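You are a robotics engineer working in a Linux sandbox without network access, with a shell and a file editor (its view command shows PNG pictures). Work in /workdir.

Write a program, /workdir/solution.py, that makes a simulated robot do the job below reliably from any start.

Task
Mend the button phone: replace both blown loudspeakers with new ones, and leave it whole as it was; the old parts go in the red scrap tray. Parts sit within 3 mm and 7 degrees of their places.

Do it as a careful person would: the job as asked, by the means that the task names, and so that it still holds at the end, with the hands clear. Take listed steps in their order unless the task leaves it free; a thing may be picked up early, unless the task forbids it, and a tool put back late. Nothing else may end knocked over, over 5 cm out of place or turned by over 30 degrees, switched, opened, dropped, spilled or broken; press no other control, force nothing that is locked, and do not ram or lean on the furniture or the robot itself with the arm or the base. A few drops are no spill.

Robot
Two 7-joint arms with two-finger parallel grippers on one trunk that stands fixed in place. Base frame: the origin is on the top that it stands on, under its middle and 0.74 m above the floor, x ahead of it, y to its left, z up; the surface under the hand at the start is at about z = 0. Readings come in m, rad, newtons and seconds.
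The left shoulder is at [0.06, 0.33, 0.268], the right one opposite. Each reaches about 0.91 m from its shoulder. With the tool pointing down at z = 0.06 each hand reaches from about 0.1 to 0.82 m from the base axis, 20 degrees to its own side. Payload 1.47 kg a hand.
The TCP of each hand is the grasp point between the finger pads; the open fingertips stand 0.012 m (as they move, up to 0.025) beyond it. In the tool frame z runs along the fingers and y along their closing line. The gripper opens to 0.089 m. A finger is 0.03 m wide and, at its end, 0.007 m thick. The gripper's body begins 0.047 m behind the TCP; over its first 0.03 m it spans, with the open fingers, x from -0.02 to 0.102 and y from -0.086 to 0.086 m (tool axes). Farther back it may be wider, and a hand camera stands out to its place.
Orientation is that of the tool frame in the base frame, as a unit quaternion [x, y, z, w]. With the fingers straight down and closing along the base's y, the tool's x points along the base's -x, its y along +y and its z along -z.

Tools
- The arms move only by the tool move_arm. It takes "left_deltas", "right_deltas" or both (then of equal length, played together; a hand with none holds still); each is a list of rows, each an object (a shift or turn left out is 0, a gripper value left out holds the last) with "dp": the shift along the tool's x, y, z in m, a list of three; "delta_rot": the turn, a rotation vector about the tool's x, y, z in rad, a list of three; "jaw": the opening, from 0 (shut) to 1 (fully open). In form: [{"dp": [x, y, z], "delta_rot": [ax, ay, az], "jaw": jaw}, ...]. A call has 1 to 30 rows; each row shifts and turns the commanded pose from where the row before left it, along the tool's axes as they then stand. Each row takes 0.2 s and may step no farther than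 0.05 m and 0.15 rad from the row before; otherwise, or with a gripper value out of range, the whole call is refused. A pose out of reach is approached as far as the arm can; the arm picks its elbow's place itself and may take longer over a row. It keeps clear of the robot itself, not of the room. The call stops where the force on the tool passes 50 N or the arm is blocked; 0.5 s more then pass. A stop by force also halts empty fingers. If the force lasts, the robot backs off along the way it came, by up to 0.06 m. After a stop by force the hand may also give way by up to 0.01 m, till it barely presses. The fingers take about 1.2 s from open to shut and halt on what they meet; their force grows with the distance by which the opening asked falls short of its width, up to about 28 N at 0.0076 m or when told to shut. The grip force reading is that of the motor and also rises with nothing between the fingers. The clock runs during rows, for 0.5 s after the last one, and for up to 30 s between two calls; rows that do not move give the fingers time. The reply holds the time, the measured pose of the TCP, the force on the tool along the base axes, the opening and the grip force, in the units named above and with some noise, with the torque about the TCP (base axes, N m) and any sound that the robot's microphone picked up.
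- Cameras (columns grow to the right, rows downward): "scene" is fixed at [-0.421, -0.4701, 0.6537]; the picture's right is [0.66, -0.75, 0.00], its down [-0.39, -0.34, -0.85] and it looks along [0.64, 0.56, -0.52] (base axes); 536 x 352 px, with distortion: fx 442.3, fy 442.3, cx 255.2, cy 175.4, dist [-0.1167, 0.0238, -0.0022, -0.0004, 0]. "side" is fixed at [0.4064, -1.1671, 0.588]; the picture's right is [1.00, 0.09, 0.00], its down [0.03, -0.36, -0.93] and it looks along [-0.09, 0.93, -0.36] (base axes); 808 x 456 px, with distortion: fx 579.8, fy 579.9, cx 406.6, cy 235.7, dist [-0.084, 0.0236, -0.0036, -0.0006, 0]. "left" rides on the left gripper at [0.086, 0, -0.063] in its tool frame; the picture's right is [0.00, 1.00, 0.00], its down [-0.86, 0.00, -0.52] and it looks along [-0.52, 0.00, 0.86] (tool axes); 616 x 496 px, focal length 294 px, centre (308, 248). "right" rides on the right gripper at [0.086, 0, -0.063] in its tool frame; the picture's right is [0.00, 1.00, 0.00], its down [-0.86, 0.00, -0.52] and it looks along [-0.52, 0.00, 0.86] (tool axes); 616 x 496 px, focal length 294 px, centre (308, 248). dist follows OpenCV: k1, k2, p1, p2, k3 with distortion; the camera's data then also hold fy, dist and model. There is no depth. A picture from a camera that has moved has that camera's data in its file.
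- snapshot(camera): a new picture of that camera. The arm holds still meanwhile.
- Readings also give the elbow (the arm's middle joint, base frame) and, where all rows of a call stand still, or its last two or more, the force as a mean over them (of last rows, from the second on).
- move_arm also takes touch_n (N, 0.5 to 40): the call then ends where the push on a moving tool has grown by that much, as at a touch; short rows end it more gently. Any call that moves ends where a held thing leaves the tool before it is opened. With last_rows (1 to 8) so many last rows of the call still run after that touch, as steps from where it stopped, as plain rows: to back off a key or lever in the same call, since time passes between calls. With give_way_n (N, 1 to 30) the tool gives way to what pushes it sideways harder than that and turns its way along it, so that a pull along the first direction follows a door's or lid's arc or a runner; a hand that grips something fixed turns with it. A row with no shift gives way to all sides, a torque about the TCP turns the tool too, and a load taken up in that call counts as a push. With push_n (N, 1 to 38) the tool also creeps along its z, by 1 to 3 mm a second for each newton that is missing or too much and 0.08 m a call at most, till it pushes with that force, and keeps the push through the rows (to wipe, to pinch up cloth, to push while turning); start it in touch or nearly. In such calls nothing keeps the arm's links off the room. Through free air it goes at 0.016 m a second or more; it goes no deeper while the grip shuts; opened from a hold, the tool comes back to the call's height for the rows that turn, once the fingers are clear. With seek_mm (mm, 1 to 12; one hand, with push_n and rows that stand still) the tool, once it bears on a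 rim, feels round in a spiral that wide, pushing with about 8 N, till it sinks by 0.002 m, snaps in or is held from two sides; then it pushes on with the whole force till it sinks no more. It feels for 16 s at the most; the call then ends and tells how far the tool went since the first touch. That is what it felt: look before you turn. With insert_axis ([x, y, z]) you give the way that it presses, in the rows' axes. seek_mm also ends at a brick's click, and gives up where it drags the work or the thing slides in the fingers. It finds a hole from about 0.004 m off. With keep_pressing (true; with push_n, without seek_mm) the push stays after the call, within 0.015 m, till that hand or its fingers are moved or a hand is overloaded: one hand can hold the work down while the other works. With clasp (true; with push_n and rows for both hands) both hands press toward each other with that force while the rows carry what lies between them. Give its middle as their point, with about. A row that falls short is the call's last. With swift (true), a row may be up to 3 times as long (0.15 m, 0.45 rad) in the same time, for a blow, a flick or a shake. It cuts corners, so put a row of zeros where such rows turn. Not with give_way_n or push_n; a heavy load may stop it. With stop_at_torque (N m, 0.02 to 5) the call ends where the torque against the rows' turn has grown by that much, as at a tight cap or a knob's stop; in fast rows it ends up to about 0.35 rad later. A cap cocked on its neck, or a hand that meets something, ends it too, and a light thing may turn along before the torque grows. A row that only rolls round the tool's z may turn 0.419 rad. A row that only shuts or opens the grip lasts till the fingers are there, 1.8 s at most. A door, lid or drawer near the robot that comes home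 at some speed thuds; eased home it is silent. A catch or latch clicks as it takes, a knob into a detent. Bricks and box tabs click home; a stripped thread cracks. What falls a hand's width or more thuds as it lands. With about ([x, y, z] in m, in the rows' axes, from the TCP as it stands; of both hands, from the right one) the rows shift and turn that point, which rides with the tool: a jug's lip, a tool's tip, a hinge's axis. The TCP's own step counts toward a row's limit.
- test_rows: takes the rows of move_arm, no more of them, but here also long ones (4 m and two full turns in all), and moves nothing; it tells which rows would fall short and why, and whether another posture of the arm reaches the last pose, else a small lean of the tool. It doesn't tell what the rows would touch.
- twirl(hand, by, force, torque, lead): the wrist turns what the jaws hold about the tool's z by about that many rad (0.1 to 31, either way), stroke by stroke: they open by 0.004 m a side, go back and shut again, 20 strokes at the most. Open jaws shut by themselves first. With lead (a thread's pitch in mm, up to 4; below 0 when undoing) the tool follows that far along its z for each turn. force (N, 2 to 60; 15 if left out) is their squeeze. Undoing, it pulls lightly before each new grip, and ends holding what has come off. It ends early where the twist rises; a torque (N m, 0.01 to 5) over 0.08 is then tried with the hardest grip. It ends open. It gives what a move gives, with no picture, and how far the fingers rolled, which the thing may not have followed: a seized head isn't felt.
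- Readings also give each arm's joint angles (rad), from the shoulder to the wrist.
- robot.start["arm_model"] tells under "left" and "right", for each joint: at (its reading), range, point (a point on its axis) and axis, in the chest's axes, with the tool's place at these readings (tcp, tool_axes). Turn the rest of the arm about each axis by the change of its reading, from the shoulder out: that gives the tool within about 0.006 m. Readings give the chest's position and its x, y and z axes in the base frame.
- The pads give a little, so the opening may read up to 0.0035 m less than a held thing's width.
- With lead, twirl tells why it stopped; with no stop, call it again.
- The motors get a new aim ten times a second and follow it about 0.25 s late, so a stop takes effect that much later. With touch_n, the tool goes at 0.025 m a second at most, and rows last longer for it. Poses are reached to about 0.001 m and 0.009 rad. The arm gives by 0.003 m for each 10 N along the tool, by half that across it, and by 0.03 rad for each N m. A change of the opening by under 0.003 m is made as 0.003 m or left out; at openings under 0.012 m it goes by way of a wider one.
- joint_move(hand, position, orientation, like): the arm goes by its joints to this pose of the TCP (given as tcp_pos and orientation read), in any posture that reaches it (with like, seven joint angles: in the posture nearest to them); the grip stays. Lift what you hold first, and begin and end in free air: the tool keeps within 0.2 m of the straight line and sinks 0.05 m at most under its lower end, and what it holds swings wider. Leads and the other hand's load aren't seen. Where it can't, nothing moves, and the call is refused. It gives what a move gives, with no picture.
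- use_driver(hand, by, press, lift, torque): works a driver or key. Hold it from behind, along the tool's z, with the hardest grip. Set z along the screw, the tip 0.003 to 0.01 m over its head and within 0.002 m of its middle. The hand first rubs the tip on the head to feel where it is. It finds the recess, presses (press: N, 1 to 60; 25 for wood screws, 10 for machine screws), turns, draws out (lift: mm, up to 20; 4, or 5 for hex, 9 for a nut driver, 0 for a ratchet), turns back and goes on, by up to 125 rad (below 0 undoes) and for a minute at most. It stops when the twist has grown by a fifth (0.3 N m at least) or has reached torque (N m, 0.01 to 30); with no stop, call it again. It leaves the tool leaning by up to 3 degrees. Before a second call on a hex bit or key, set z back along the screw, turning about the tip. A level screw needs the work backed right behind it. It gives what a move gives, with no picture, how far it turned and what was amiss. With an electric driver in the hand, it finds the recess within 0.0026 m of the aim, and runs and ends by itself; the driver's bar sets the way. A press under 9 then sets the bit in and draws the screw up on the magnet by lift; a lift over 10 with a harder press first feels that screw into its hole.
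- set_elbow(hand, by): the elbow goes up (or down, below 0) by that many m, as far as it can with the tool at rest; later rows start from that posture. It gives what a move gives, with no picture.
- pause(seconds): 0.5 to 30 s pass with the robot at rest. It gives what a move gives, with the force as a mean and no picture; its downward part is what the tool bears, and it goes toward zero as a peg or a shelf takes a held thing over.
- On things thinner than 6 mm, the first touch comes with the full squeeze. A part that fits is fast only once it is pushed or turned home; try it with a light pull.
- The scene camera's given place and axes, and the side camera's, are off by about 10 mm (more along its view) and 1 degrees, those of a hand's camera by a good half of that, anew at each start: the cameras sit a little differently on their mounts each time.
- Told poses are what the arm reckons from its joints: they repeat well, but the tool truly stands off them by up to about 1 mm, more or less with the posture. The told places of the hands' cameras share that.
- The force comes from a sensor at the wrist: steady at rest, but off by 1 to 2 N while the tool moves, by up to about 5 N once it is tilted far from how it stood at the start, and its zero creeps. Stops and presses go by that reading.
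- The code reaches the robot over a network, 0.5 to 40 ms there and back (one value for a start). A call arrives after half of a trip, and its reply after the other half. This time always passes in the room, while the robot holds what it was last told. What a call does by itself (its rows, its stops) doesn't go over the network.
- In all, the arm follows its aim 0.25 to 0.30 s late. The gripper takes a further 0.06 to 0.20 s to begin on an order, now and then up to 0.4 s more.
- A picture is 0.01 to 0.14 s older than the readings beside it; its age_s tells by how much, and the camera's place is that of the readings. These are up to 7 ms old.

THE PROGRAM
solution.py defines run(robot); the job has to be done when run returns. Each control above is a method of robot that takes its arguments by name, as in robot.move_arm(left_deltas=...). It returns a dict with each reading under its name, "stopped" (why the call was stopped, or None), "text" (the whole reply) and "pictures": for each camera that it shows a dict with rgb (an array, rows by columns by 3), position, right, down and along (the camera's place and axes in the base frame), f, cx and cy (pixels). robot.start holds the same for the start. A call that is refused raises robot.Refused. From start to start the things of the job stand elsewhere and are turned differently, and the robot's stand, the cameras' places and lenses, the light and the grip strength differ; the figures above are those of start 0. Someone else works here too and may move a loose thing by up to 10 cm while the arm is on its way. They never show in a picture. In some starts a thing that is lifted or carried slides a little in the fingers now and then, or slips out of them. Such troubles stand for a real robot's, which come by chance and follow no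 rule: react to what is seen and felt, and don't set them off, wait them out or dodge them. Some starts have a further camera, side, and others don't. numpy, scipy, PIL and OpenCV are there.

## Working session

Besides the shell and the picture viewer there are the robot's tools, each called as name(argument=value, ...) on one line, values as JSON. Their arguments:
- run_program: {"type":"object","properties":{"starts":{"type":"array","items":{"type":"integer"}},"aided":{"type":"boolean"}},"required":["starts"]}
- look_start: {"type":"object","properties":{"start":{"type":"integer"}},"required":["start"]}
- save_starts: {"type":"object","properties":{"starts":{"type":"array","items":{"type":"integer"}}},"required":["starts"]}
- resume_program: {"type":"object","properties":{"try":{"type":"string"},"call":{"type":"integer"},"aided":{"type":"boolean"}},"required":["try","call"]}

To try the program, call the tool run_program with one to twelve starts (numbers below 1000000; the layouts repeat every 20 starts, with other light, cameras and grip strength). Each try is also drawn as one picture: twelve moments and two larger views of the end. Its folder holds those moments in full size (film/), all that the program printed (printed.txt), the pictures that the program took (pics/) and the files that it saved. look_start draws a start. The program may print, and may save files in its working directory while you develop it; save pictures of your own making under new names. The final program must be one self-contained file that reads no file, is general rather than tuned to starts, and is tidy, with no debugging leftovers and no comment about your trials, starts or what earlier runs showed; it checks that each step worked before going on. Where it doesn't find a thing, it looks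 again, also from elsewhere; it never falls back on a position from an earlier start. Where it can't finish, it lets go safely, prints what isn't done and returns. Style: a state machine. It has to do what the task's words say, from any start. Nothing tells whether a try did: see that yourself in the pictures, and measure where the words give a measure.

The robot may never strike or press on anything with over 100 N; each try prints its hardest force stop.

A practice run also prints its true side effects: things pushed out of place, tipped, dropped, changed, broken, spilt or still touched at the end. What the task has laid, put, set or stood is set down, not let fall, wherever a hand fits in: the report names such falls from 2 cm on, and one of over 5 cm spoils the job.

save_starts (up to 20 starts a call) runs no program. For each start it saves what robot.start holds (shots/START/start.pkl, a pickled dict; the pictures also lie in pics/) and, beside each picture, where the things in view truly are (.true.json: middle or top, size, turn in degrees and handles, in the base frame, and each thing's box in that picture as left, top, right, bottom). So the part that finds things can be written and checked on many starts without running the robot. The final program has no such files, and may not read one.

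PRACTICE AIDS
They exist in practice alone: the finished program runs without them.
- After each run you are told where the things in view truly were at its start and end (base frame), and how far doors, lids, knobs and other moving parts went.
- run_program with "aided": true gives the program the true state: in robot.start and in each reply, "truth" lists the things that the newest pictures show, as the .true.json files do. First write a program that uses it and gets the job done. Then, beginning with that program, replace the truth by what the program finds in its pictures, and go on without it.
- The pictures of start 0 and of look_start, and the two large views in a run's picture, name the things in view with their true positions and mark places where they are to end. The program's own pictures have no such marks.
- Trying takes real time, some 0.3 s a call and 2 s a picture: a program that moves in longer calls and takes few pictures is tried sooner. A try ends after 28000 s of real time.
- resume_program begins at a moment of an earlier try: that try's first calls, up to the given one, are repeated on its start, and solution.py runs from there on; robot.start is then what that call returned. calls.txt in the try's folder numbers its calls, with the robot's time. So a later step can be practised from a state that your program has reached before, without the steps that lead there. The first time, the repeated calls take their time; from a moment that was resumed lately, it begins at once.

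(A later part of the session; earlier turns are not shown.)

```bash
cd /workdir && echo ==2; cut -c1-200 runs/018_start2/log.txt | sed -n '/locate new/,$p' | head -110
```

```text
==2
152s locate new loudspeaker left
      no reach left [174.8 215.8  33.7] -60 0.0
      no reach left [174.8 215.8  33.7] -15 0.0
      no reach left [174.8 215.8  33.7] -105 0.0
      no reach left [174.8 215.8  33.7] 45 0.0
      no reach left [174.8 215.8  33.7] -150 0.0
      no reach left [174.8 215.8  33.7] 90 0.0
      look v024 [([0.177, 0.205, 0.005], -161.0, 0), ([0.337, 0.189, 0.005], -98.0, 0)]
    recognise (array([176.9, 205.2,  10.1,  -1.2,   0.4,  60.2]), '', '')
156s grip new loudspeaker left
      no reach left [176.9 205.1  29.8] -90 0.0
      no reach left [176.9 205.1  29.8] 90 0.0
      no reach left [176.9 205.1  29.8] -135 0.0
       162.2 {'touch_n': 4}   [176.3 199.2  29.8] [0.3, -0.1, 0.5] 0.0335
171s grip_anew new loudspeaker left
171s lay_aside new loudspeaker left
      look v025 [([0.276, 0.019, 0.057], -162.0, 14), ([0.337, 0.189, 0.005], -98.0, 0)]
    look_at_grip [ -1.5  -0.1 -20.5  -0.  -15.5  -0. ]
       178.9 {'touch_n': 4}   [276.   19.2  38.2] [0.3, -0.1, 0.6] 0.022
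       180.2 {'touch_n': 3.0} row 4 (left hand): touch  [275.7  19.5  36.4] [0.1, 0.0, 0.8] 0.022
    set_down [276.   20.   10.    0.    0.  -89.9]
done: lay aside the new loudspeaker
183s locate new loudspeaker left
      look v026 [([0.276, 0.019, 0.009], -164.0, 27), ([0.337, 0.189, 0.005], -98.0, 0)]
    recognise (array([275.9,  20.3,  16. ,   0.2, -27.5, -89.9]), '', '')
185s grip new loudspeaker left
       188.1 {'touch_n': 4}   [276.1  17.8  36. ] [0.1, 0.0, 0.6] 0.0335
192s grip_anew new loudspeaker left
192s lay_aside new loudspeaker left
      look v027 [([0.277, 0.019, 0.055], -163.0, 27), ([0.337, 0.189, 0.005], -98.0, 0)]
    look_at_grip [ -2.3   0.1 -19.9   0.8 -28.3   0. ]
       196.6 {'touch_n': 4}   [276.3  17.4  39.1] [0.0, -0.1, 0.5] 0.022
       198.1 {'touch_n': 3.0} row 5 (left hand): touch  [276.1  17.2  36.1] [-0.1, 0.1, 0.8] 0.0216
    set_down [276.   20.   10.    0.    0.  -89.9]
done: lay aside the new loudspeaker
201s locate new loudspeaker left
      look v028 [([0.277, 0.018, 0.009], -166.0, 29), ([0.337, 0.189, 0.005], -98.0, 0)]
    recognise (array([276.6,  20.1,  14.6,  -0.3, -28.2, -90. ]), '', '')
203s grip new loudspeaker left
       206.1 {'touch_n': 4}   [276.9  17.7  34.4] [0.2, -0.1, 0.6] 0.0346
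210s grip_anew new loudspeaker left
210s lay_aside new loudspeaker left
      look v029 [([0.277, 0.018, 0.057], -166.0, 29), ([0.337, 0.189, 0.005], -98.0, 0)]
    look_at_grip [ -3.1   0.  -19.8  -0.1 -30.2  -0. ]
       214.5 {'touch_n': 4}   [276.   16.6  39. ] [0.1, 0.1, 0.6] 0.0216
       216.5 {'touch_n': 3.0} row 7 (left hand): touch  [276.   16.6  34.5] [-0.3, 0.1, 0.9] 0.0216
    set_down [276.   20.   10.    0.    0.  -89.9]
done: lay aside the new loudspeaker
219s locate new loudspeaker left
      look v030 [([0.276, 0.017, 0.009], -169.0, 31), ([0.337, 0.189, 0.005], -98.0, 0)]
    recognise (array([276. ,  18.3,  16.9,  -0.5, -31. , -89.9]), '', '')
221s grip new loudspeaker left
       224.4 {'touch_n': 4}   [276.4  15.3  37.1] [0.1, 0.2, 0.5] 0.0335
228s grip_anew new loudspeaker left
228s lay_aside new loudspeaker left
      look v031 [([0.276, 0.019, 0.055], -167.0, 31), ([0.337, 0.189, 0.005], -98.0, 0)]
    look_at_grip [ -5.3  -0.1 -23.2  -0.2 -32.1  -0. ]
       232.5 {'touch_n': 4}   [275.9  15.1  43.6] [0.2, 0.3, 0.5] 0.0216
       234.7 {'touch_n': 3.0} row 9 (left hand): touch  [276.1  15.2  37.1] [-0.2, 0.6, 0.7] 0.0216
    set_down [276.   20.   10.    0.    0.  -89.9]
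done: lay aside the new loudspeaker
238s locate new loudspeaker left
      look v032 [([0.276, 0.017, 0.009], -168.0, 31), ([0.337, 0.189, 0.005], -98.0, 0)]
    recognise (array([276.3,  19.1,  15.5,  -0.1, -31.1, -90.2]), '', '')
240s grip new loudspeaker left
       242.6 {'touch_n': 4}   [276.6  16.3  35.6] [0.3, 0.2, 0.4] 0.0346
247s grip_anew new loudspeaker left
247s lay_aside new loudspeaker left
      look v033 [([0.276, 0.019, 0.056], -167.0, 32), ([0.337, 0.189, 0.005], -98.0, 0)]
    look_at_grip [ -3.1   0.1 -20.   -0.5 -32.7  -0. ]
       251.1 {'touch_n': 4}   [276.3  17.3  40.7] [0.3, 0.1, 0.2] 0.0216
       253.2 {'touch_n': 3.0} row 8 (left hand): touch  [276.1  17.5  35.6] [0.3, 0.2, 0.7] 0.0216
    set_down [276.   20.   10.    0.    0.  -89.9]
done: lay aside the new loudspeaker
256s locate new loudspeaker left
      look v034 [([0.276, 0.018, 0.009], -168.0, 29), ([0.337, 0.189, 0.005], -98.0, 0)]
    recognise (array([276.5,  19.4,  16.2,   0.1, -28.8, -90. ]), '', '')
258s grip new loudspeaker left
       261.4 {'touch_n': 4}   [276.4  16.6  36. ] [0.2, 0.1, 0.5] 0.0335
265s grip_anew new loudspeaker left
265s lay_aside new loudspeaker left
      look v035 [([0.276, 0.019, 0.055], -168.0, 28), ([0.337, 0.189, 0.005], -98.0, 0)]
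    look_at_grip [ -4.5  -0.1 -21.9   0.4 -29.5   0. ]
       269.4 {'touch_n': 4}   [276.   16.2  41. ] [0.2, 0.2, 0.5] 0.0216
       271.4 {'touch_n': 3.0} row 8 (left hand): touch  [276.4  16.1  36.2] [0.3, 0.2, 0.8] 0.0216
    set_down [276.   20.   10.    0.    0.  -89.9]
done: lay aside the new loudspeaker
274s locate new loudspeaker left
      look v036 [([0.276, 0.018, 0.009], -169.0, 30), ([0.337, 0.189, 0.005], -98.0, 0)]
    recognise (array([276.4,  19.7,  15. ,  -0.3, -29.3, -90. ]), '', '')
276s grip new loudspeaker left
       279.3 {'touch_n': 4}   [276.5  17.1  35.1] [0.5, 0.2, 0.5] 0.0335
284s grip_anew new loudspeaker left
284s lay_aside new loudspeaker left
      look v037 [([0.276, 0.018, 0.057], -169.0, 30), ([0.337, 0.189, 0.005], -98.0, 0)]
    look_at_grip [ -2.7   0.1 -20.1  -0.4 -31.2  -0. ]
       287.8 {'touch_n': 4}   [276.   17.4  39.5] [0.3, 0.3, 0.3] 0.0216
       289.6 {'touch_n': 3.0} row 7 (left hand): touch  [276.2  17.1  35. ] [0.3, 0.1, 0.7] 0.0216
    set_down [276.   20.   10.    0.    0.  -89.9]
done: lay aside the new loudspeaker
292s locate new loudspeaker left
      look v038 [([0.276, 0.018, 0.009], -169.0, 30), ([0.337, 0.189, 0.005], -98.0, 0)]
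    recognise (array([276.2,  19.3,  15.9,   0.2, -30. , -90.1]), '', '')
294s grip new loudspeaker left
       297.6 {'touch_n': 4}   [276.1  16.9  35.7] [0.2, 0.2, 0.5] 0.0335
302s grip_anew new loudspeaker left
302s lay_aside new loudspeaker left
      look v039 [([0.276, 0.019, 0.056], -169.0, 30), ([0.337, 0.189, 0.005], -98.0, 0)]
    look_at_grip [ -2.1   0.1 -19.8   0.2 -31.2   0. ]
       305.8 {'touch_n': 4}   [275.8  17.5  39.2] [0.2, 0.3, 0.5] 0.0216
```

View /workdir/runs/018_start16/film.png

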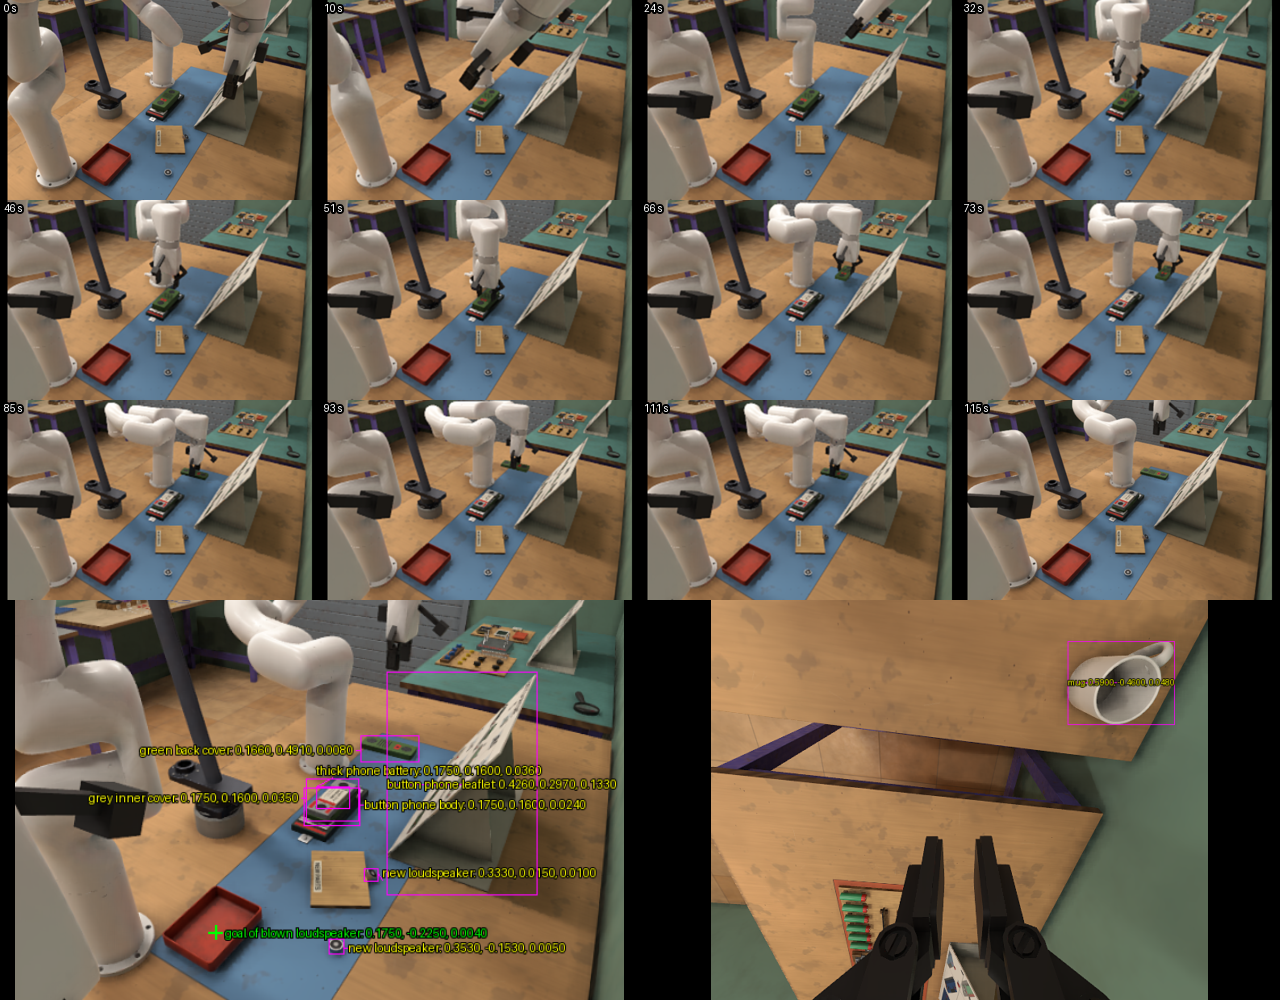

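```bash
cd /workdir; wc -l src/*.py; cat src/a_geom.py src/b_view.py
```

```text
  116 src/a_geom.py
   81 src/b_view.py
   84 src/c_fit.py
  163 src/d_models.py
  159 src/e_arm.py
   61 src/f_bench.py
  652 src/g_job.py
 1316 total
"""Mend the button phone: open it, swap both loudspeakers, close it again.

The hand cameras find every thing by fitting a model of its top face.  A state
machine (class Job) takes one part after the other to its next place, and looks
and feels after each step whether that has worked.

Lengths are in m, angles in rad, poses are 4 x 4 matrices in the base frame.
A part's frame lies in the middle of its top face, with z up and x toward the
end that is marked in red.
"""
from contextlib import suppress
from dataclasses import dataclass, field
from functools import partial
from itertools import chain, islice

import cv2
import numpy as np
from scipy import ndimage, optimize
from scipy.spatial.transform import Rotation

UP = np.array([0.0, 0.0, 1.0])


class Trouble(Exception):
    """A step did not work as it should."""


# ---------------------------------------------------------------- geometry

def frame(position=(0, 0, 0), turn=(0, 0, 0)):
    """The pose with this position and rotation vector."""
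    pose = np.eye(4)
    pose[:3, :3] = Rotation.from_rotvec(turn).as_matrix()
    pose[:3, 3] = position
    return pose


def flat(x, y, z, yaw):
    """The pose of a thing that lies level."""
    return frame((x, y, z), (0, 0, yaw))


def inverse(pose):
    back = np.eye(4)
    back[:3, :3] = pose[:3, :3].T
    back[:3, 3] = -pose[:3, :3].T @ pose[:3, 3]
    return back


def apply(pose, points):
    return np.asarray(points) @ pose[:3, :3].T + pose[:3, 3]


def shifted(pose, shift):
    """The pose moved along the base axes."""
    return frame(shift) @ pose


def at_height(pose, z):
    return shifted(pose, (0, 0, z - pose[2, 3]))


def levelled(pose):
    return flat(*pose[:3, 3], yaw_of(pose))


def turn_of(pose):
    return Rotation.from_matrix(pose[:3, :3]).as_rotvec()


def yaw_of(pose):
    return np.arctan2(pose[1, 0], pose[0, 0])


def tilt_of(pose):
    return np.arccos(np.clip(abs(pose[2, 2]), 0, 1))


def gap(a, b):
    """Distance and angle between two poses."""
    return np.linalg.norm(a[:3, 3] - b[:3, 3]), np.linalg.norm(turn_of(inverse(a) @ b))


def apart(a, b):
    """Level distance between two poses."""
    return np.linalg.norm(a[:2, 3] - b[:2, 3])


def distinct(poses, distance):
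    """Yields the poses, but not those that lie close to an earlier one."""
    kept = []
    for pose in poses:
        if all(apart(pose, other) > distance for other in kept):
            kept.append(pose)
            yield pose


def first(items):
    return next(iter(items), None)


def wrap(angle):
    return (angle + np.pi) % (2 * np.pi) - np.pi


def hand_pose(position, heading, lean=(0, 0, 0)):
    """The tool pointing down, its camera standing out toward heading."""
    return flat(*position, heading) @ frame(turn=(np.pi, 0, 0)) @ frame(turn=lean)


def heading_and_lean(pose):
    """The inverse of hand_pose."""
    axis = np.cross(-UP, pose[:3, 2])
    swing = axis / max(np.linalg.norm(axis), 1e-12) * tilt_of(pose)
    upright = frame(turn=-swing) @ pose
    return yaw_of(upright), upright[:3, :3].T @ swing
# ---------------------------------------------------------------- pictures

CAMERA_PITCH = 0.5439
CAMERA_MOUNT = frame((0.086, 0, -0.063), (0, -CAMERA_PITCH, 0)) @ frame(turn=(0, 0, np.pi / 2))


def is_mat(r, g, b):
    return (b > 1.2 * r) & (b > g) & (b > 50)


def is_bench(r, g, b):
    return is_mat(r, g, b) | (r > 1.5 * b) & (r > 1.1 * g) & (r < 1.6 * g) & (r > 60)


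def is_bare(r, g, b):
    edges = ndimage.morphological_gradient(np.log([r, g, b]), (1, 3, 3)).max(axis=0)
    return ndimage.binary_erosion(is_bench(r, g, b) & (edges < 0.16))


def is_pale(r, g, b):
    return ~is_bench(r, g, b) & (np.minimum(r, b) > 0.65 * np.maximum(r, g)) & (g > 80)


def is_red(r, g, b):
    return (r > 1.9 * g) & (g < 1.6 * b) & (r > 60)


def is_brown(r, g, b):
    return (r > 1.25 * g) & (g > 1.1 * b) & (r < 2.6 * g) & (r < 125) & (g < 75)


def channels(photo):
    return ndimage.gaussian_filter(photo, (0.8, 0.8, 0)).transpose(2, 0, 1) + 1


class View:
    """A picture of a hand camera, with the pose of the tool that carries it."""

    def __init__(self, picture, tcp, mount):
        self.rgb = np.asarray(picture["rgb"], np.float32)
        self.optics = np.array([[picture["f"], 0, picture["cx"] - 0.5],
                                [0, picture["f"], picture["cy"] - 0.5], [0, 0, 1]])
        axes = np.column_stack([picture[name] for name in ("right", "down", "along")])
        self.tool = frame(tcp, Rotation.from_matrix(axes @ CAMERA_MOUNT[:3, :3].T).as_rotvec())
        self.mount, self.masks = mount, {}

    @property
    def camera(self):
        return self.tool @ self.mount

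    def project(self, points):
        rays = apply(inverse(self.camera), points) @ self.optics.T
        return rays[..., :2] / np.maximum(rays[..., 2:], 1e-3)

    def colours(self, pixels):
        """The colours at a two-dimensional array of pixels; black beyond the picture."""
        return cv2.remap(self.rgb, pixels.astype(np.float32), None, cv2.INTER_LINEAR)

    def rectified(self, centre, axes, half):
        """A plane as a picture, half steps to either side of its centre along its two axes."""
        back = inverse(self.camera)
        plane = np.column_stack([back[:3, :3] @ axes.T, apply(back, centre - half @ axes)])
        return cv2.warpPerspective(self.rgb, self.optics @ plane, tuple(2 * half + 1),
                                   flags=cv2.INTER_LINEAR | cv2.WARP_INVERSE_MAP)

    def along_sight(self, pose, z):
        """The pose moved along the line of sight to this height."""
        sight = pose[:3, 3] - self.camera[:3, 3]
        return shifted(pose, sight * (z - pose[2, 3]) / sight[2])

    def settled(self, pose, heights, tolerance):
        """Distance is what a picture tells worst: puts the pose at a known height close to it."""
        z = min(heights, key=lambda z: abs(z - pose[2, 3]))
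        return self.along_sight(pose, z) if abs(z - pose[2, 3]) < tolerance else pose

    def shows(self, test, points):
        """Whether these points in space pass a test of the colours; False beyond the picture."""
        pixels = np.moveaxis(self.project(points)[..., ::-1], -1, 0)
        if test not in self.masks:
            self.masks[test] = test(*channels(self.rgb))
        return ndimage.map_coordinates(self.masks[test], pixels, order=0)
```

```bash
cd /workdir; cat src/c_fit.py src/d_models.py
```

```text
# ---------------------------------------------------------------- fitting edges

PIXEL_NOISE = 0.4
# How far a pose may be off its guess: along, then about its own axes.
LEVEL = (0.01, 0.01, 0.01, 0.001, 0.001, 0.2)
LOOSE = (0.01, 0.01, 0.01, 0.3, 0.3, 0.2)
GRIPPED = (0.004, 0.001, 0.002, 0.005, 0.1, 0.01)
MOUNT_PLAY = (0.006, 0.006, 0.006, 0.01, 0.01, 0.01)


def match_edges(model, pose, view, reach):
    """Seeks each edge point of the model within reach pixels across its edge.

    Returns the pixels found, the edge's normals, and which points were found.
    """
    pixels = view.project(apply(pose, model.points))
    along = view.project(apply(pose, model.ends)) - view.project(apply(pose, model.starts))
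    normals = np.column_stack([-along[:, 1], along[:, 0]])
    normals /= np.maximum(np.linalg.norm(normals, axis=1, keepdims=True), 1e-9)
    offsets = np.arange(-reach - 2, reach + 2.1, 0.5)
    profile = view.colours(pixels[:, None] + offsets[:, None] * normals[:, None])
    step, level, offsets = profile[:, 4:] - profile[:, :-4], profile[:, 2:-2], offsets[2:-2]
    wanted, middle = model.outside - model.inside, (model.outside + model.inside) / 2
    contrast = np.linalg.norm(wanted, axis=1, keepdims=True)
    rise = np.einsum("pkc,pc->pk", step, wanted / contrast)
    gain = np.linalg.norm(level, axis=2) / np.linalg.norm(middle, axis=1, keepdims=True)
    likely = ((rise > 0.75 * np.linalg.norm(step, axis=2)) & (rise > 0.2 * gain * contrast)
              & (gain > 0.2) & (rise == ndimage.maximum_filter1d(rise, 5, axis=1)))
    likely[:, :2] = likely[:, -2:] = False
    merit = np.where(likely, rise * np.exp(-0.5 * (offsets / reach) ** 2), 0)
    rows, peak = np.arange(len(pixels)), np.clip(merit.argmax(axis=1), 2, len(offsets) - 3)
    before, top, after = (rise[rows, peak + k] for k in (-2, 0, 2))
    fine = 0.5 * (after - before) / np.maximum(2 * top - before - after, 1e-6)
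    found = pixels + (offsets[peak] + np.clip(fine, -0.5, 0.5))[:, None] * normals
    return found, normals, merit.max(axis=1) > 0


def edge_errors(model, pose, view, match):
    found, normals, valid = match
    pixels = view.project(apply(pose, model.points[valid]))
    return ((pixels - found[valid]) * normals[valid]).sum(axis=1)


def agreement(model, pose, view):
    """The share of the model's edges that the view shows where this pose has them."""
    errors = edge_errors(model, pose, view, match_edges(model, pose, view, 2))
    return (abs(errors) < 0.9).sum() / len(model.points)


def best_change(errors, play, scale):
    """The small poses, within their play, that make the pixel errors least; outliers count little."""
    def changes(scaled):
        return [frame(six[:3], six[3:]) for six in (scaled * play).reshape(-1, 6)]

    def residuals(scaled):
        error = np.concatenate(errors(*changes(scaled)))
        softened = np.sign(error) * scale * np.sqrt(np.log1p((error / scale) ** 2))
        return np.concatenate([softened / PIXEL_NOISE, scaled])

    return changes(optimize.least_squares(residuals, np.zeros(len(play)), method="lm").x)


def fit(model, guess, view, play, reaches):
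    """The pose near the guess at which the model's edges fit the view best."""
    pose = guess
    for reach in reaches:
        match = match_edges(model, pose, view, reach)
        pose = guess @ best_change(lambda change: [edge_errors(model, guess @ change, view, match)],
                                   play, reach / 3)[0]
    return pose


def fit_mount(model, views, poses):
    """Corrects the views' shared mount so that they all show the model at one pose; returns it."""
    pairs = [(view, match_edges(model, pose, view, 2)) for view, pose in zip(views, poses)]
    guess, mount = flat(*poses[0][:3, 3], yaw_of(poses[0])), views[0].mount

    def errors(change, mount_change):
        mount[:] = CAMERA_MOUNT @ mount_change
        return [edge_errors(model, guess @ change, *pair) for pair in pairs]

    change, mount_change = best_change(errors, LEVEL + MOUNT_PLAY, 10)
    mount[:] = CAMERA_MOUNT @ mount_change
    return guess @ change
# ---------------------------------------------------------------- what the things look like

GREEN, GREY, RED, BLACK = (82, 105, 55), (160, 155, 148), (190, 55, 45), (50, 48, 44)
CREAM, PRINT, DIM = (215, 200, 175), (175, 162, 140), (90, 100, 105)
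EDGE_STEP = 0.001


@dataclass
class Mark:
    """A patch of one colour; with a ground colour, its outline is an edge to be fitted."""
    outline: np.ndarray     # closed and anticlockwise
    colour: tuple
    ground: tuple = None


def disc(x, radius, colour, ground=None, z=0.0):
    angle = np.linspace(0, 2 * np.pi, int(2 * np.pi * radius / EDGE_STEP))
    outline = np.column_stack([x + radius * np.cos(angle), radius * np.sin(angle), z + 0 * angle])
    return Mark(outline, colour, ground)


def box(x, y, length, width, colour, ground=None, z=0.0):
    corners = [np.array([x + i * length / 2, y + j * width / 2, z])
               for i, j in ((1, 1), (-1, 1), (-1, -1), (1, -1), (1, 1))]
    sides = [np.linspace(a, b, int(np.linalg.norm(b - a) / EDGE_STEP), endpoint=False)
             for a, b in zip(corners, corners[1:])]
    return Mark(np.vstack(sides + corners[:1]), colour, ground)


def yaws(step, end=360):
    return [flat(0, 0, 0, yaw) for yaw in np.radians(np.arange(0, end, step))]


def flatter_twin(pose, view):
    """A disc looks the same at two tilts; this is the pose with the smaller one."""
    sight = view.camera[:3, 3] - pose[:3, 3]
    twin = pose @ frame(turn=np.pi * pose[:3, :3].T @ sight / np.linalg.norm(sight))
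    return twin @ frame(turn=(0, 0, np.pi)) if twin[2, 2] > pose[2, 2] else pose


class Model:
    """A kind of thing, and how to find it in a view."""
    least_likeness = 0.4

    def __init__(self, size, grain, attitudes):
        self.length, self.width, self.height = size
        self.round = self.length == self.width
        self.grain, self.attitudes = grain, attitudes

    def search(self, view, centre, span, attitudes):
        """Rough poses within span of centre, the most alike first."""
        margin = (np.array([self.length, self.width]) / 2 / self.grain).astype(int) + 8
        found = []
        for attitude in attitudes:
            axes = attitude[:3, :2].T * (1, 1, 0) * self.grain
            half = margin + int(span / np.linalg.norm(axes, axis=1).min())
            likeness = self.likeness(view.rectified(centre, axes, half))
            peaks = likeness >= np.maximum(cv2.dilate(likeness, np.ones((9, 9))),
                                           self.least_likeness)
            for cell in np.argwhere(peaks):
                shift = (cell - np.array(likeness.shape) // 2)[::-1] @ axes
                if np.linalg.norm(shift) <= span:
                    found.append((likeness[tuple(cell)], shifted(attitude, centre + shift)))
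        return found

    def find(self, view, near, span, heights=None, attitudes=None):
        """The poses at which the view shows such a thing within span of near, the surest first."""
        found = [pair for z in heights or [near[2, 3]]
                 for pair in self.search(view, np.append(near[:2, 3], z), span,
                                         attitudes or self.attitudes)]
        rough = distinct([pose for _, pose in sorted(found, key=lambda pair: -pair[0])], 0.008)
        return list(distinct(self.confirm(view, list(islice(rough, 25))), self.width / 2))


class Marked(Model):
    """A thing that is known by the marks on its top, given in the order of painting."""

    def __init__(self, size, grain, attitudes, sureness, marks):
        super().__init__(size, grain, attitudes)
        self.sureness = sureness
        edged = [mark for mark in marks if mark.ground]
        self.starts = np.vstack([mark.outline[:-1] for mark in edged])
        self.ends = np.vstack([mark.outline[1:] for mark in edged])
        self.points = (self.starts + self.ends) / 2
        counts = [len(mark.outline) - 1 for mark in edged]
        self.inside = np.repeat([mark.colour for mark in edged], counts, axis=0)
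        self.outside = np.repeat([mark.ground for mark in edged], counts, axis=0)

        half = (marks[0].outline[:, :2].max(axis=0) / grain).astype(int)
        canvas = np.full((*(8 * half[::-1] + 4), 3), marks[0].colour, np.float32)
        for mark in marks:
            corners = 4 * (mark.outline[:, :2] / grain + half) + 1.5
            cv2.fillPoly(canvas, [np.round(16 * corners).astype(np.int32)], mark.colour, shift=4)
        canvas = cv2.resize(canvas, tuple(2 * half + 1), interpolation=cv2.INTER_AREA)
        self.pattern = cv2.GaussianBlur(canvas, (0, 0), 0.8)

    def likeness(self, photo):
        return cv2.matchTemplate(cv2.GaussianBlur(photo, (0, 0), 0.6), self.pattern,
                                 cv2.TM_CCOEFF_NORMED)

    def confirm(self, view, guesses, play=LOOSE, shown=1.0):
        """The fitted poses of those guesses that the view bears out, the surest first."""
        reaches = (3, 2, 2) if self.round else (8, 4, 2, 2)
        fits = [fit(self, guess, view, play, reaches) for guess in guesses]
        if self.round:
            fits = [fit(self, flatter_twin(pose, view), view, play, (2,)) for pose in fits]
        rated = [(agreement(self, pose, view), pose) for pose in fits]
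        rated.sort(key=lambda pair: -pair[0])
        return [pose for share, pose in rated if share >= shown * self.sureness]


class Plain(Model):
    """A thing that is known by its colour and size."""
    least_likeness = 0.45

    def __init__(self, size, grain, attitudes, has_colour):
        super().__init__(size, grain, attitudes)
        self.has_colour = has_colour

    def likeness(self, photo):
        """How much more of the colour there is inside the outline than around it."""
        own = self.has_colour(*channels(photo)).astype(np.float32)
        seen = np.maximum(own, photo.max(axis=2) > 45)
        inner = (np.array([self.length, self.width]) / 2 / self.grain).astype(int) * 2 + 1
        own_in, seen_in, own_all, seen_all = (
            cv2.boxFilter(mask, -1, tuple(size), normalize=False)
            for size in (inner, inner + 10) for mask in (own, seen))
        inside = own_in / np.maximum(seen_in, 0.5 * inner.prod())
        return inside - (own_all - own_in + 1) / (seen_all - seen_in + 1)

    def confirm(self, view, guesses):
        return [pose for pose in guesses if not self.round or self.outlined(view, pose)]

    def outlined(self, view, pose):
        """Whether the disc has a sharp edge on most sides, which a shadow has not."""
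        rays = disc(0, self.width / 2, None).outline[:, None] * np.arange(0.7, 1.75, 0.05)[:, None]
        colours = np.log(view.colours(view.project(apply(pose, rays))) + 10)
        steps = np.linalg.norm(colours[:, 4:] - colours[:, :-4], axis=2).max(axis=1)
        return (steps > 0.4).mean() > 0.75


SEAT = 0.049    # of a loudspeaker, from the middle of the phone
LEANING = [yaw @ frame(turn=(tilt, 0, 0)) for tilt in (0.65, 1.0) for yaw in yaws(30, 180)]

BACK_COVER = Marked((0.142, 0.058, 0.015), 0.002, yaws(6), 0.7, [
    box(0, 0, 0.138, 0.054, GREEN),
    *(disc(x, 0.01385, BLACK, GREEN, z=0.00015) for x in (-SEAT, SEAT)),
    *(box(x, 0, 0.0029, 0.0399, BLACK, GREEN) for x in np.linspace(-0.027, 0.001, 5)),
    box(0.024, 0, 0.01435, 0.0264, RED, GREEN, z=0.0002),
    disc(0.024, 0.0037, BLACK, RED, z=0.0003)])
INNER_COVER = Marked((0.134, 0.051, 0.0135), 0.002, yaws(6), 0.7, [
    box(0, 0, 0.130, 0.048, GREY),
    *(disc(x, 0.0108, BLACK, GREY) for x in (-SEAT, SEAT)),
    *(box(SEAT, y, 0.0258, 0.0078, RED, GREY) for y in (-0.019, 0.019))])
BATTERY = Marked((0.065, 0.043, 0.011), 0.002, yaws(10), 0.65, [
    box(0, 0, 0.07, 0.048, DIM),
    box(0, 0, 0.06405, 0.04277, CREAM, DIM),
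    box(-0.005, 0.005, 0.042, 0.014, PRINT),
    box(0.02655, 0, 0.00855, 0.0405, RED, CREAM, z=0.00015)])
NEW_SPEAKER = Marked((0.022, 0.022, 0.010), 0.0013, [np.eye(4), *LEANING], 0.85, [
    disc(0, 0.011, GREY), disc(0, 0.00928, BLACK, GREY), disc(0, 0.00403, GREY, BLACK)])
BLOWN_SPEAKER = Plain((0.022, 0.022, 0.010), 0.0015, [np.eye(4)], is_brown)
TRAY = Plain((0.13, 0.10, 0.025), 0.003, yaws(7.5, 180), is_red)
```

```bash
cd /workdir; cat src/e_arm.py src/f_bench.py
```

```text
# ---------------------------------------------------------------- arms

SHOULDER = (0.06, 0.33)
FULL_OPENING = 0.089
WRIST_RANGE = np.radians(150)   # of its roll, to either side


def fingertip(opening):
    """How far the fingertips stand beyond the TCP."""
    return np.interp(opening, [0, 0.022, 0.03, 0.04, 0.05, 0.06, 0.075, 0.089],
                     [0.0248, 0.0255, 0.0252, 0.0245, 0.0232, 0.0213, 0.0177, 0.0127])


def overlook(x, y, height):
    """The pose at which the camera, on the robot's side of the hand, looks straight down."""
    tool = hand_pose((0, 0, 0), np.pi, (0, CAMERA_PITCH, 0))
    return shifted(tool, (x, y, height) - (tool @ CAMERA_MOUNT)[:3, 3])


class Arm:
    """One arm with its gripper and camera, moved to absolute poses."""

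    def __init__(self, robot, side):
        self.robot, self.side = robot, side
        self.sign = 1 if side == "left" else -1
        self.shoulder = np.array([SHOULDER[0], self.sign * SHOULDER[1]])
        self.reading = robot.start
        self.mount, self.calibrated = CAMERA_MOUNT.copy(), False
        self.start_afresh()

    def start_afresh(self):
        """Takes the measured pose as the commanded one, from which the rows count."""
        self.aim = self.pose
        self.doubt = 1.0        # variance of the aim, relative to that of one reading
        self.heading = self.azimuth(self.aim) + self.sign * self.read("joint angles")[6]

    def read(self, name):
        return self.reading[f"{self.side}_{name}"]

    @property
    def pose(self):
        return frame(self.read("tcp_pos"), Rotation.from_quat(self.read("orientation")).as_rotvec())

    @property
    def opening(self):
        return self.read("grip_width")

    def azimuth(self, pose):
        x, y = pose[:2, 3] - self.shoulder
        return np.arctan2(y, x)

    def twist(self, pose):
        """About how far the wrist has to roll from its middle for this pose."""
        return wrap(heading_and_lean(pose)[0] - self.azimuth(pose))

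    def path(self, targets, step, turn_step=0.14):
        """Poses at short steps through the targets, and the wound-up heading at their end."""
        poses, last = [self.aim], self.aim
        heading = self.heading + wrap(heading_and_lean(last)[0] - self.heading)
        for target in targets:
            lean, new_lean = heading_and_lean(last)[1], heading_and_lean(target)[1]
            roll = wrap(heading_and_lean(target)[0] - heading)
            shift = target[:3, 3] - last[:3, 3]
            if abs(roll) > 0.3 or np.linalg.norm(shift[:2]) > 0.05:
                roll = self.azimuth(target) + self.twist(target) - heading
            angle = abs(roll) + np.linalg.norm(new_lean - lean)
            count = max(1, int(np.ceil(max(np.linalg.norm(shift) / step, angle / turn_step))))
            for part in np.arange(1, count + 1) / count:
                poses.append(hand_pose(last[:3, 3] + part * shift, heading + part * roll,
                                       lean + part * (new_lean - lean)))
            last, heading = target, heading + roll
        return poses, heading

    @staticmethod
    def rows(poses):
        steps = [inverse(a) @ b for a, b in zip(poses, poses[1:])]
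        return [{"dp": s[:3, 3].tolist(), "delta_rot": turn_of(s).tolist()} for s in steps]

    def reaches(self, *targets):
        """Whether the arm can go through these poses; nothing moves."""
        for step, turn_step in ((0.1, 0.4), (0.2, 0.8), (0.4, 1.5)):
            rows = self.rows(self.path(targets, step, turn_step)[0])
            if len(rows) <= 30:
                try:
                    reply = self.robot.test_rows(**{f"{self.side}_deltas": rows})
                except self.robot.Refused:
                    break
                return "fall short" not in reply["text"]
        return False

    def send(self, rows, **options):
        self.reading = self.robot.move_arm(**{f"{self.side}_deltas": rows}, **options)
        return self.reading["stopped"]

    def follow(self, targets, step, opening=None, rest=0, **options):
        """Goes straight from target to target; returns why the move was cut short, or None."""
        poses, heading = self.path(targets, step)
        rows = self.rows(poses + poses[-1:] * rest)
        if opening is not None:
            rows[0]["jaw"] = opening / FULL_OPENING
        stopped = None
        while rows and not stopped:
            stopped, rows = self.send(rows[:30], **options), rows[30:]
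        if not stopped:
            self.doubt += 0.05 + (gap(self.aim, targets[-1])[0] / 0.1) ** 2
            self.aim, self.heading = targets[-1], heading
        return stopped

    def move(self, *targets, step=0.04, opening=None, rest=0):
        """Goes through free air, and makes sure of the arrival."""
        stopped = self.follow(targets, step, opening, rest)
        distance, angle = gap(self.pose, self.aim)
        if stopped or distance > 0.004 or angle > 0.03:
            self.start_afresh()
            raise Trouble(f"the {self.side} hand did not arrive ({stopped or 'out of reach'})")
        self.doubt /= self.doubt + 1
        error = inverse(self.aim) @ self.pose
        self.aim = self.aim @ frame(self.doubt * error[:3, 3], self.doubt * turn_of(error))

    def feel(self, target, force=3.0, step=0.001):
        """Goes slowly and without turning toward the target; returns whether something was met."""
        way = target[:3, 3] - self.aim[:3, 3]
        if self.follow([shifted(self.aim, way)], step, touch_n=force):
            done = (self.pose - self.aim)[:3, 3] @ way / (way @ way)
            self.aim = shifted(self.aim, done * way)
            self.doubt += 1
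            return True
        return False

    def swing(self, target):
        """Goes by the joints, high above the bench, into the posture with the elbow up."""
        posture = [-self.sign * self.azimuth(target), -0.3, 0, 2.1, 0, 1.3,
                   self.sign * self.twist(target)]
        self.reading = self.robot.joint_move(
            hand=self.side, position=target[:3, 3].tolist(), like=posture,
            orientation=Rotation.from_matrix(target[:3, :3]).as_quat().tolist())
        self.start_afresh()
        if self.reading["stopped"]:
            raise Trouble(f"the {self.side} arm was stopped ({self.reading['stopped']})")

    def set_opening(self, opening):
        self.send([{"jaw": opening / FULL_OPENING}])

    def heard(self, sound):
        return any(line.startswith("heard") and sound in line
                   for line in self.reading["text"].splitlines())

    def look(self):
        picture = self.robot.snapshot(camera=self.side)["pictures"][self.side]
        return View(picture, self.pose[:3, 3], self.mount)

    def looks_past_fingers(self):
        """Two views, of which one shows what the fingers hide in the other."""
        for opening in sorted((FULL_OPENING, 0.015), key=lambda width: abs(width - self.opening)):
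            if abs(opening - self.opening) > 0.01:
                self.set_opening(opening)
            yield self.look()
# ---------------------------------------------------------------- the bench

COLUMNS = (((0, 0), 0.05), (SHOULDER, 0.07), ((SHOULDER[0], -SHOULDER[1]), 0.07))   # the robot's own
JIG = (0.25, 0.09)
APRON = 0.21    # wood farther than this from the mat might be the floor, which looks alike


def rectangle(x_range, y_range, step):
    """Points that fill a level rectangle about the origin."""
    xs, ys = (np.linspace(low, high, int((high - low) / step) + 2)
              for low, high in (x_range, y_range))
    return np.array([(x, y, 0) for x in xs for y in ys])


class Bench:
    """A map of where the bench is bare, and of how far the nearest tall thing is."""
    CELL, CORNER, SHAPE = 0.004, np.array([-0.1, -0.7]), (220, 350)

    def __init__(self, views, phone):
        spots = np.dstack(np.indices(self.SHAPE)) * self.CELL + self.CORNER
        self.points = np.dstack([spots, np.zeros(self.SHAPE)])
        bare, mat, bench, pale = (np.any([view.shows(test, self.points) for view in views], axis=0)
                                  for test in (is_bare, is_mat, is_bench, is_pale))
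        jig = self.covered(phone, *JIG)
        self.bare = bare & ~jig & (self.distance_to(self.hull(mat)) < APRON)
        tall = ndimage.binary_closing(self.solid(pale & ~bench & ~jig), np.ones((15, 15)))
        for spot, radius in COLUMNS:
            tall |= np.linalg.norm(spots - spot, axis=2) < radius
        self.room = self.distance_to(tall) - self.distance_to(~tall)

    @staticmethod
    def solid(cells):
        return ndimage.binary_opening(cells, np.ones((9, 9)))

    def hull(self, cells):
        """The convex hull of the largest patch of these cells."""
        patches = ndimage.label(cells)[0]
        largest = patches == np.bincount(patches[cells], minlength=1).argmax()
        corners = cv2.convexHull(np.argwhere(largest)[:, ::-1].astype(np.int32))
        return cv2.fillConvexPoly(np.zeros(self.SHAPE, np.uint8), corners, 1) > 0

    def distance_to(self, cells):
        return self.CELL * ndimage.distance_transform_edt(~cells)

    def room_at(self, points):
        """How far these points are from tall things; below 0 within their outline."""
        cells = (np.atleast_2d(points)[:, :2] - self.CORNER) / self.CELL
        return ndimage.map_coordinates(self.room, cells.T, order=1, mode="nearest")

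    def covered(self, pose, length, width):
        """The cells under a rectangle."""
        local = abs(apply(inverse(levelled(pose)), self.points))
        return (local[..., 0] < length / 2) & (local[..., 1] < width / 2)

    def bare_places(self, model, handle, yaw, taken):
        """The points at which a part, and the fingers beside its handle, have bare bench."""
        middle = flat(*self.points[self.SHAPE[0] // 2, self.SHAPE[1] // 2], yaw)
        footprint = self.covered(middle, model.length + 0.024, model.width + 0.024)
        footprint |= self.covered(middle @ frame((handle, 0, 0)), 0.05, model.width + 0.05)
        blocked = (~self.bare | taken).astype(np.float32)
        return self.points[cv2.filter2D(blocked, -1, footprint.astype(np.float32)) < 0.5]
```

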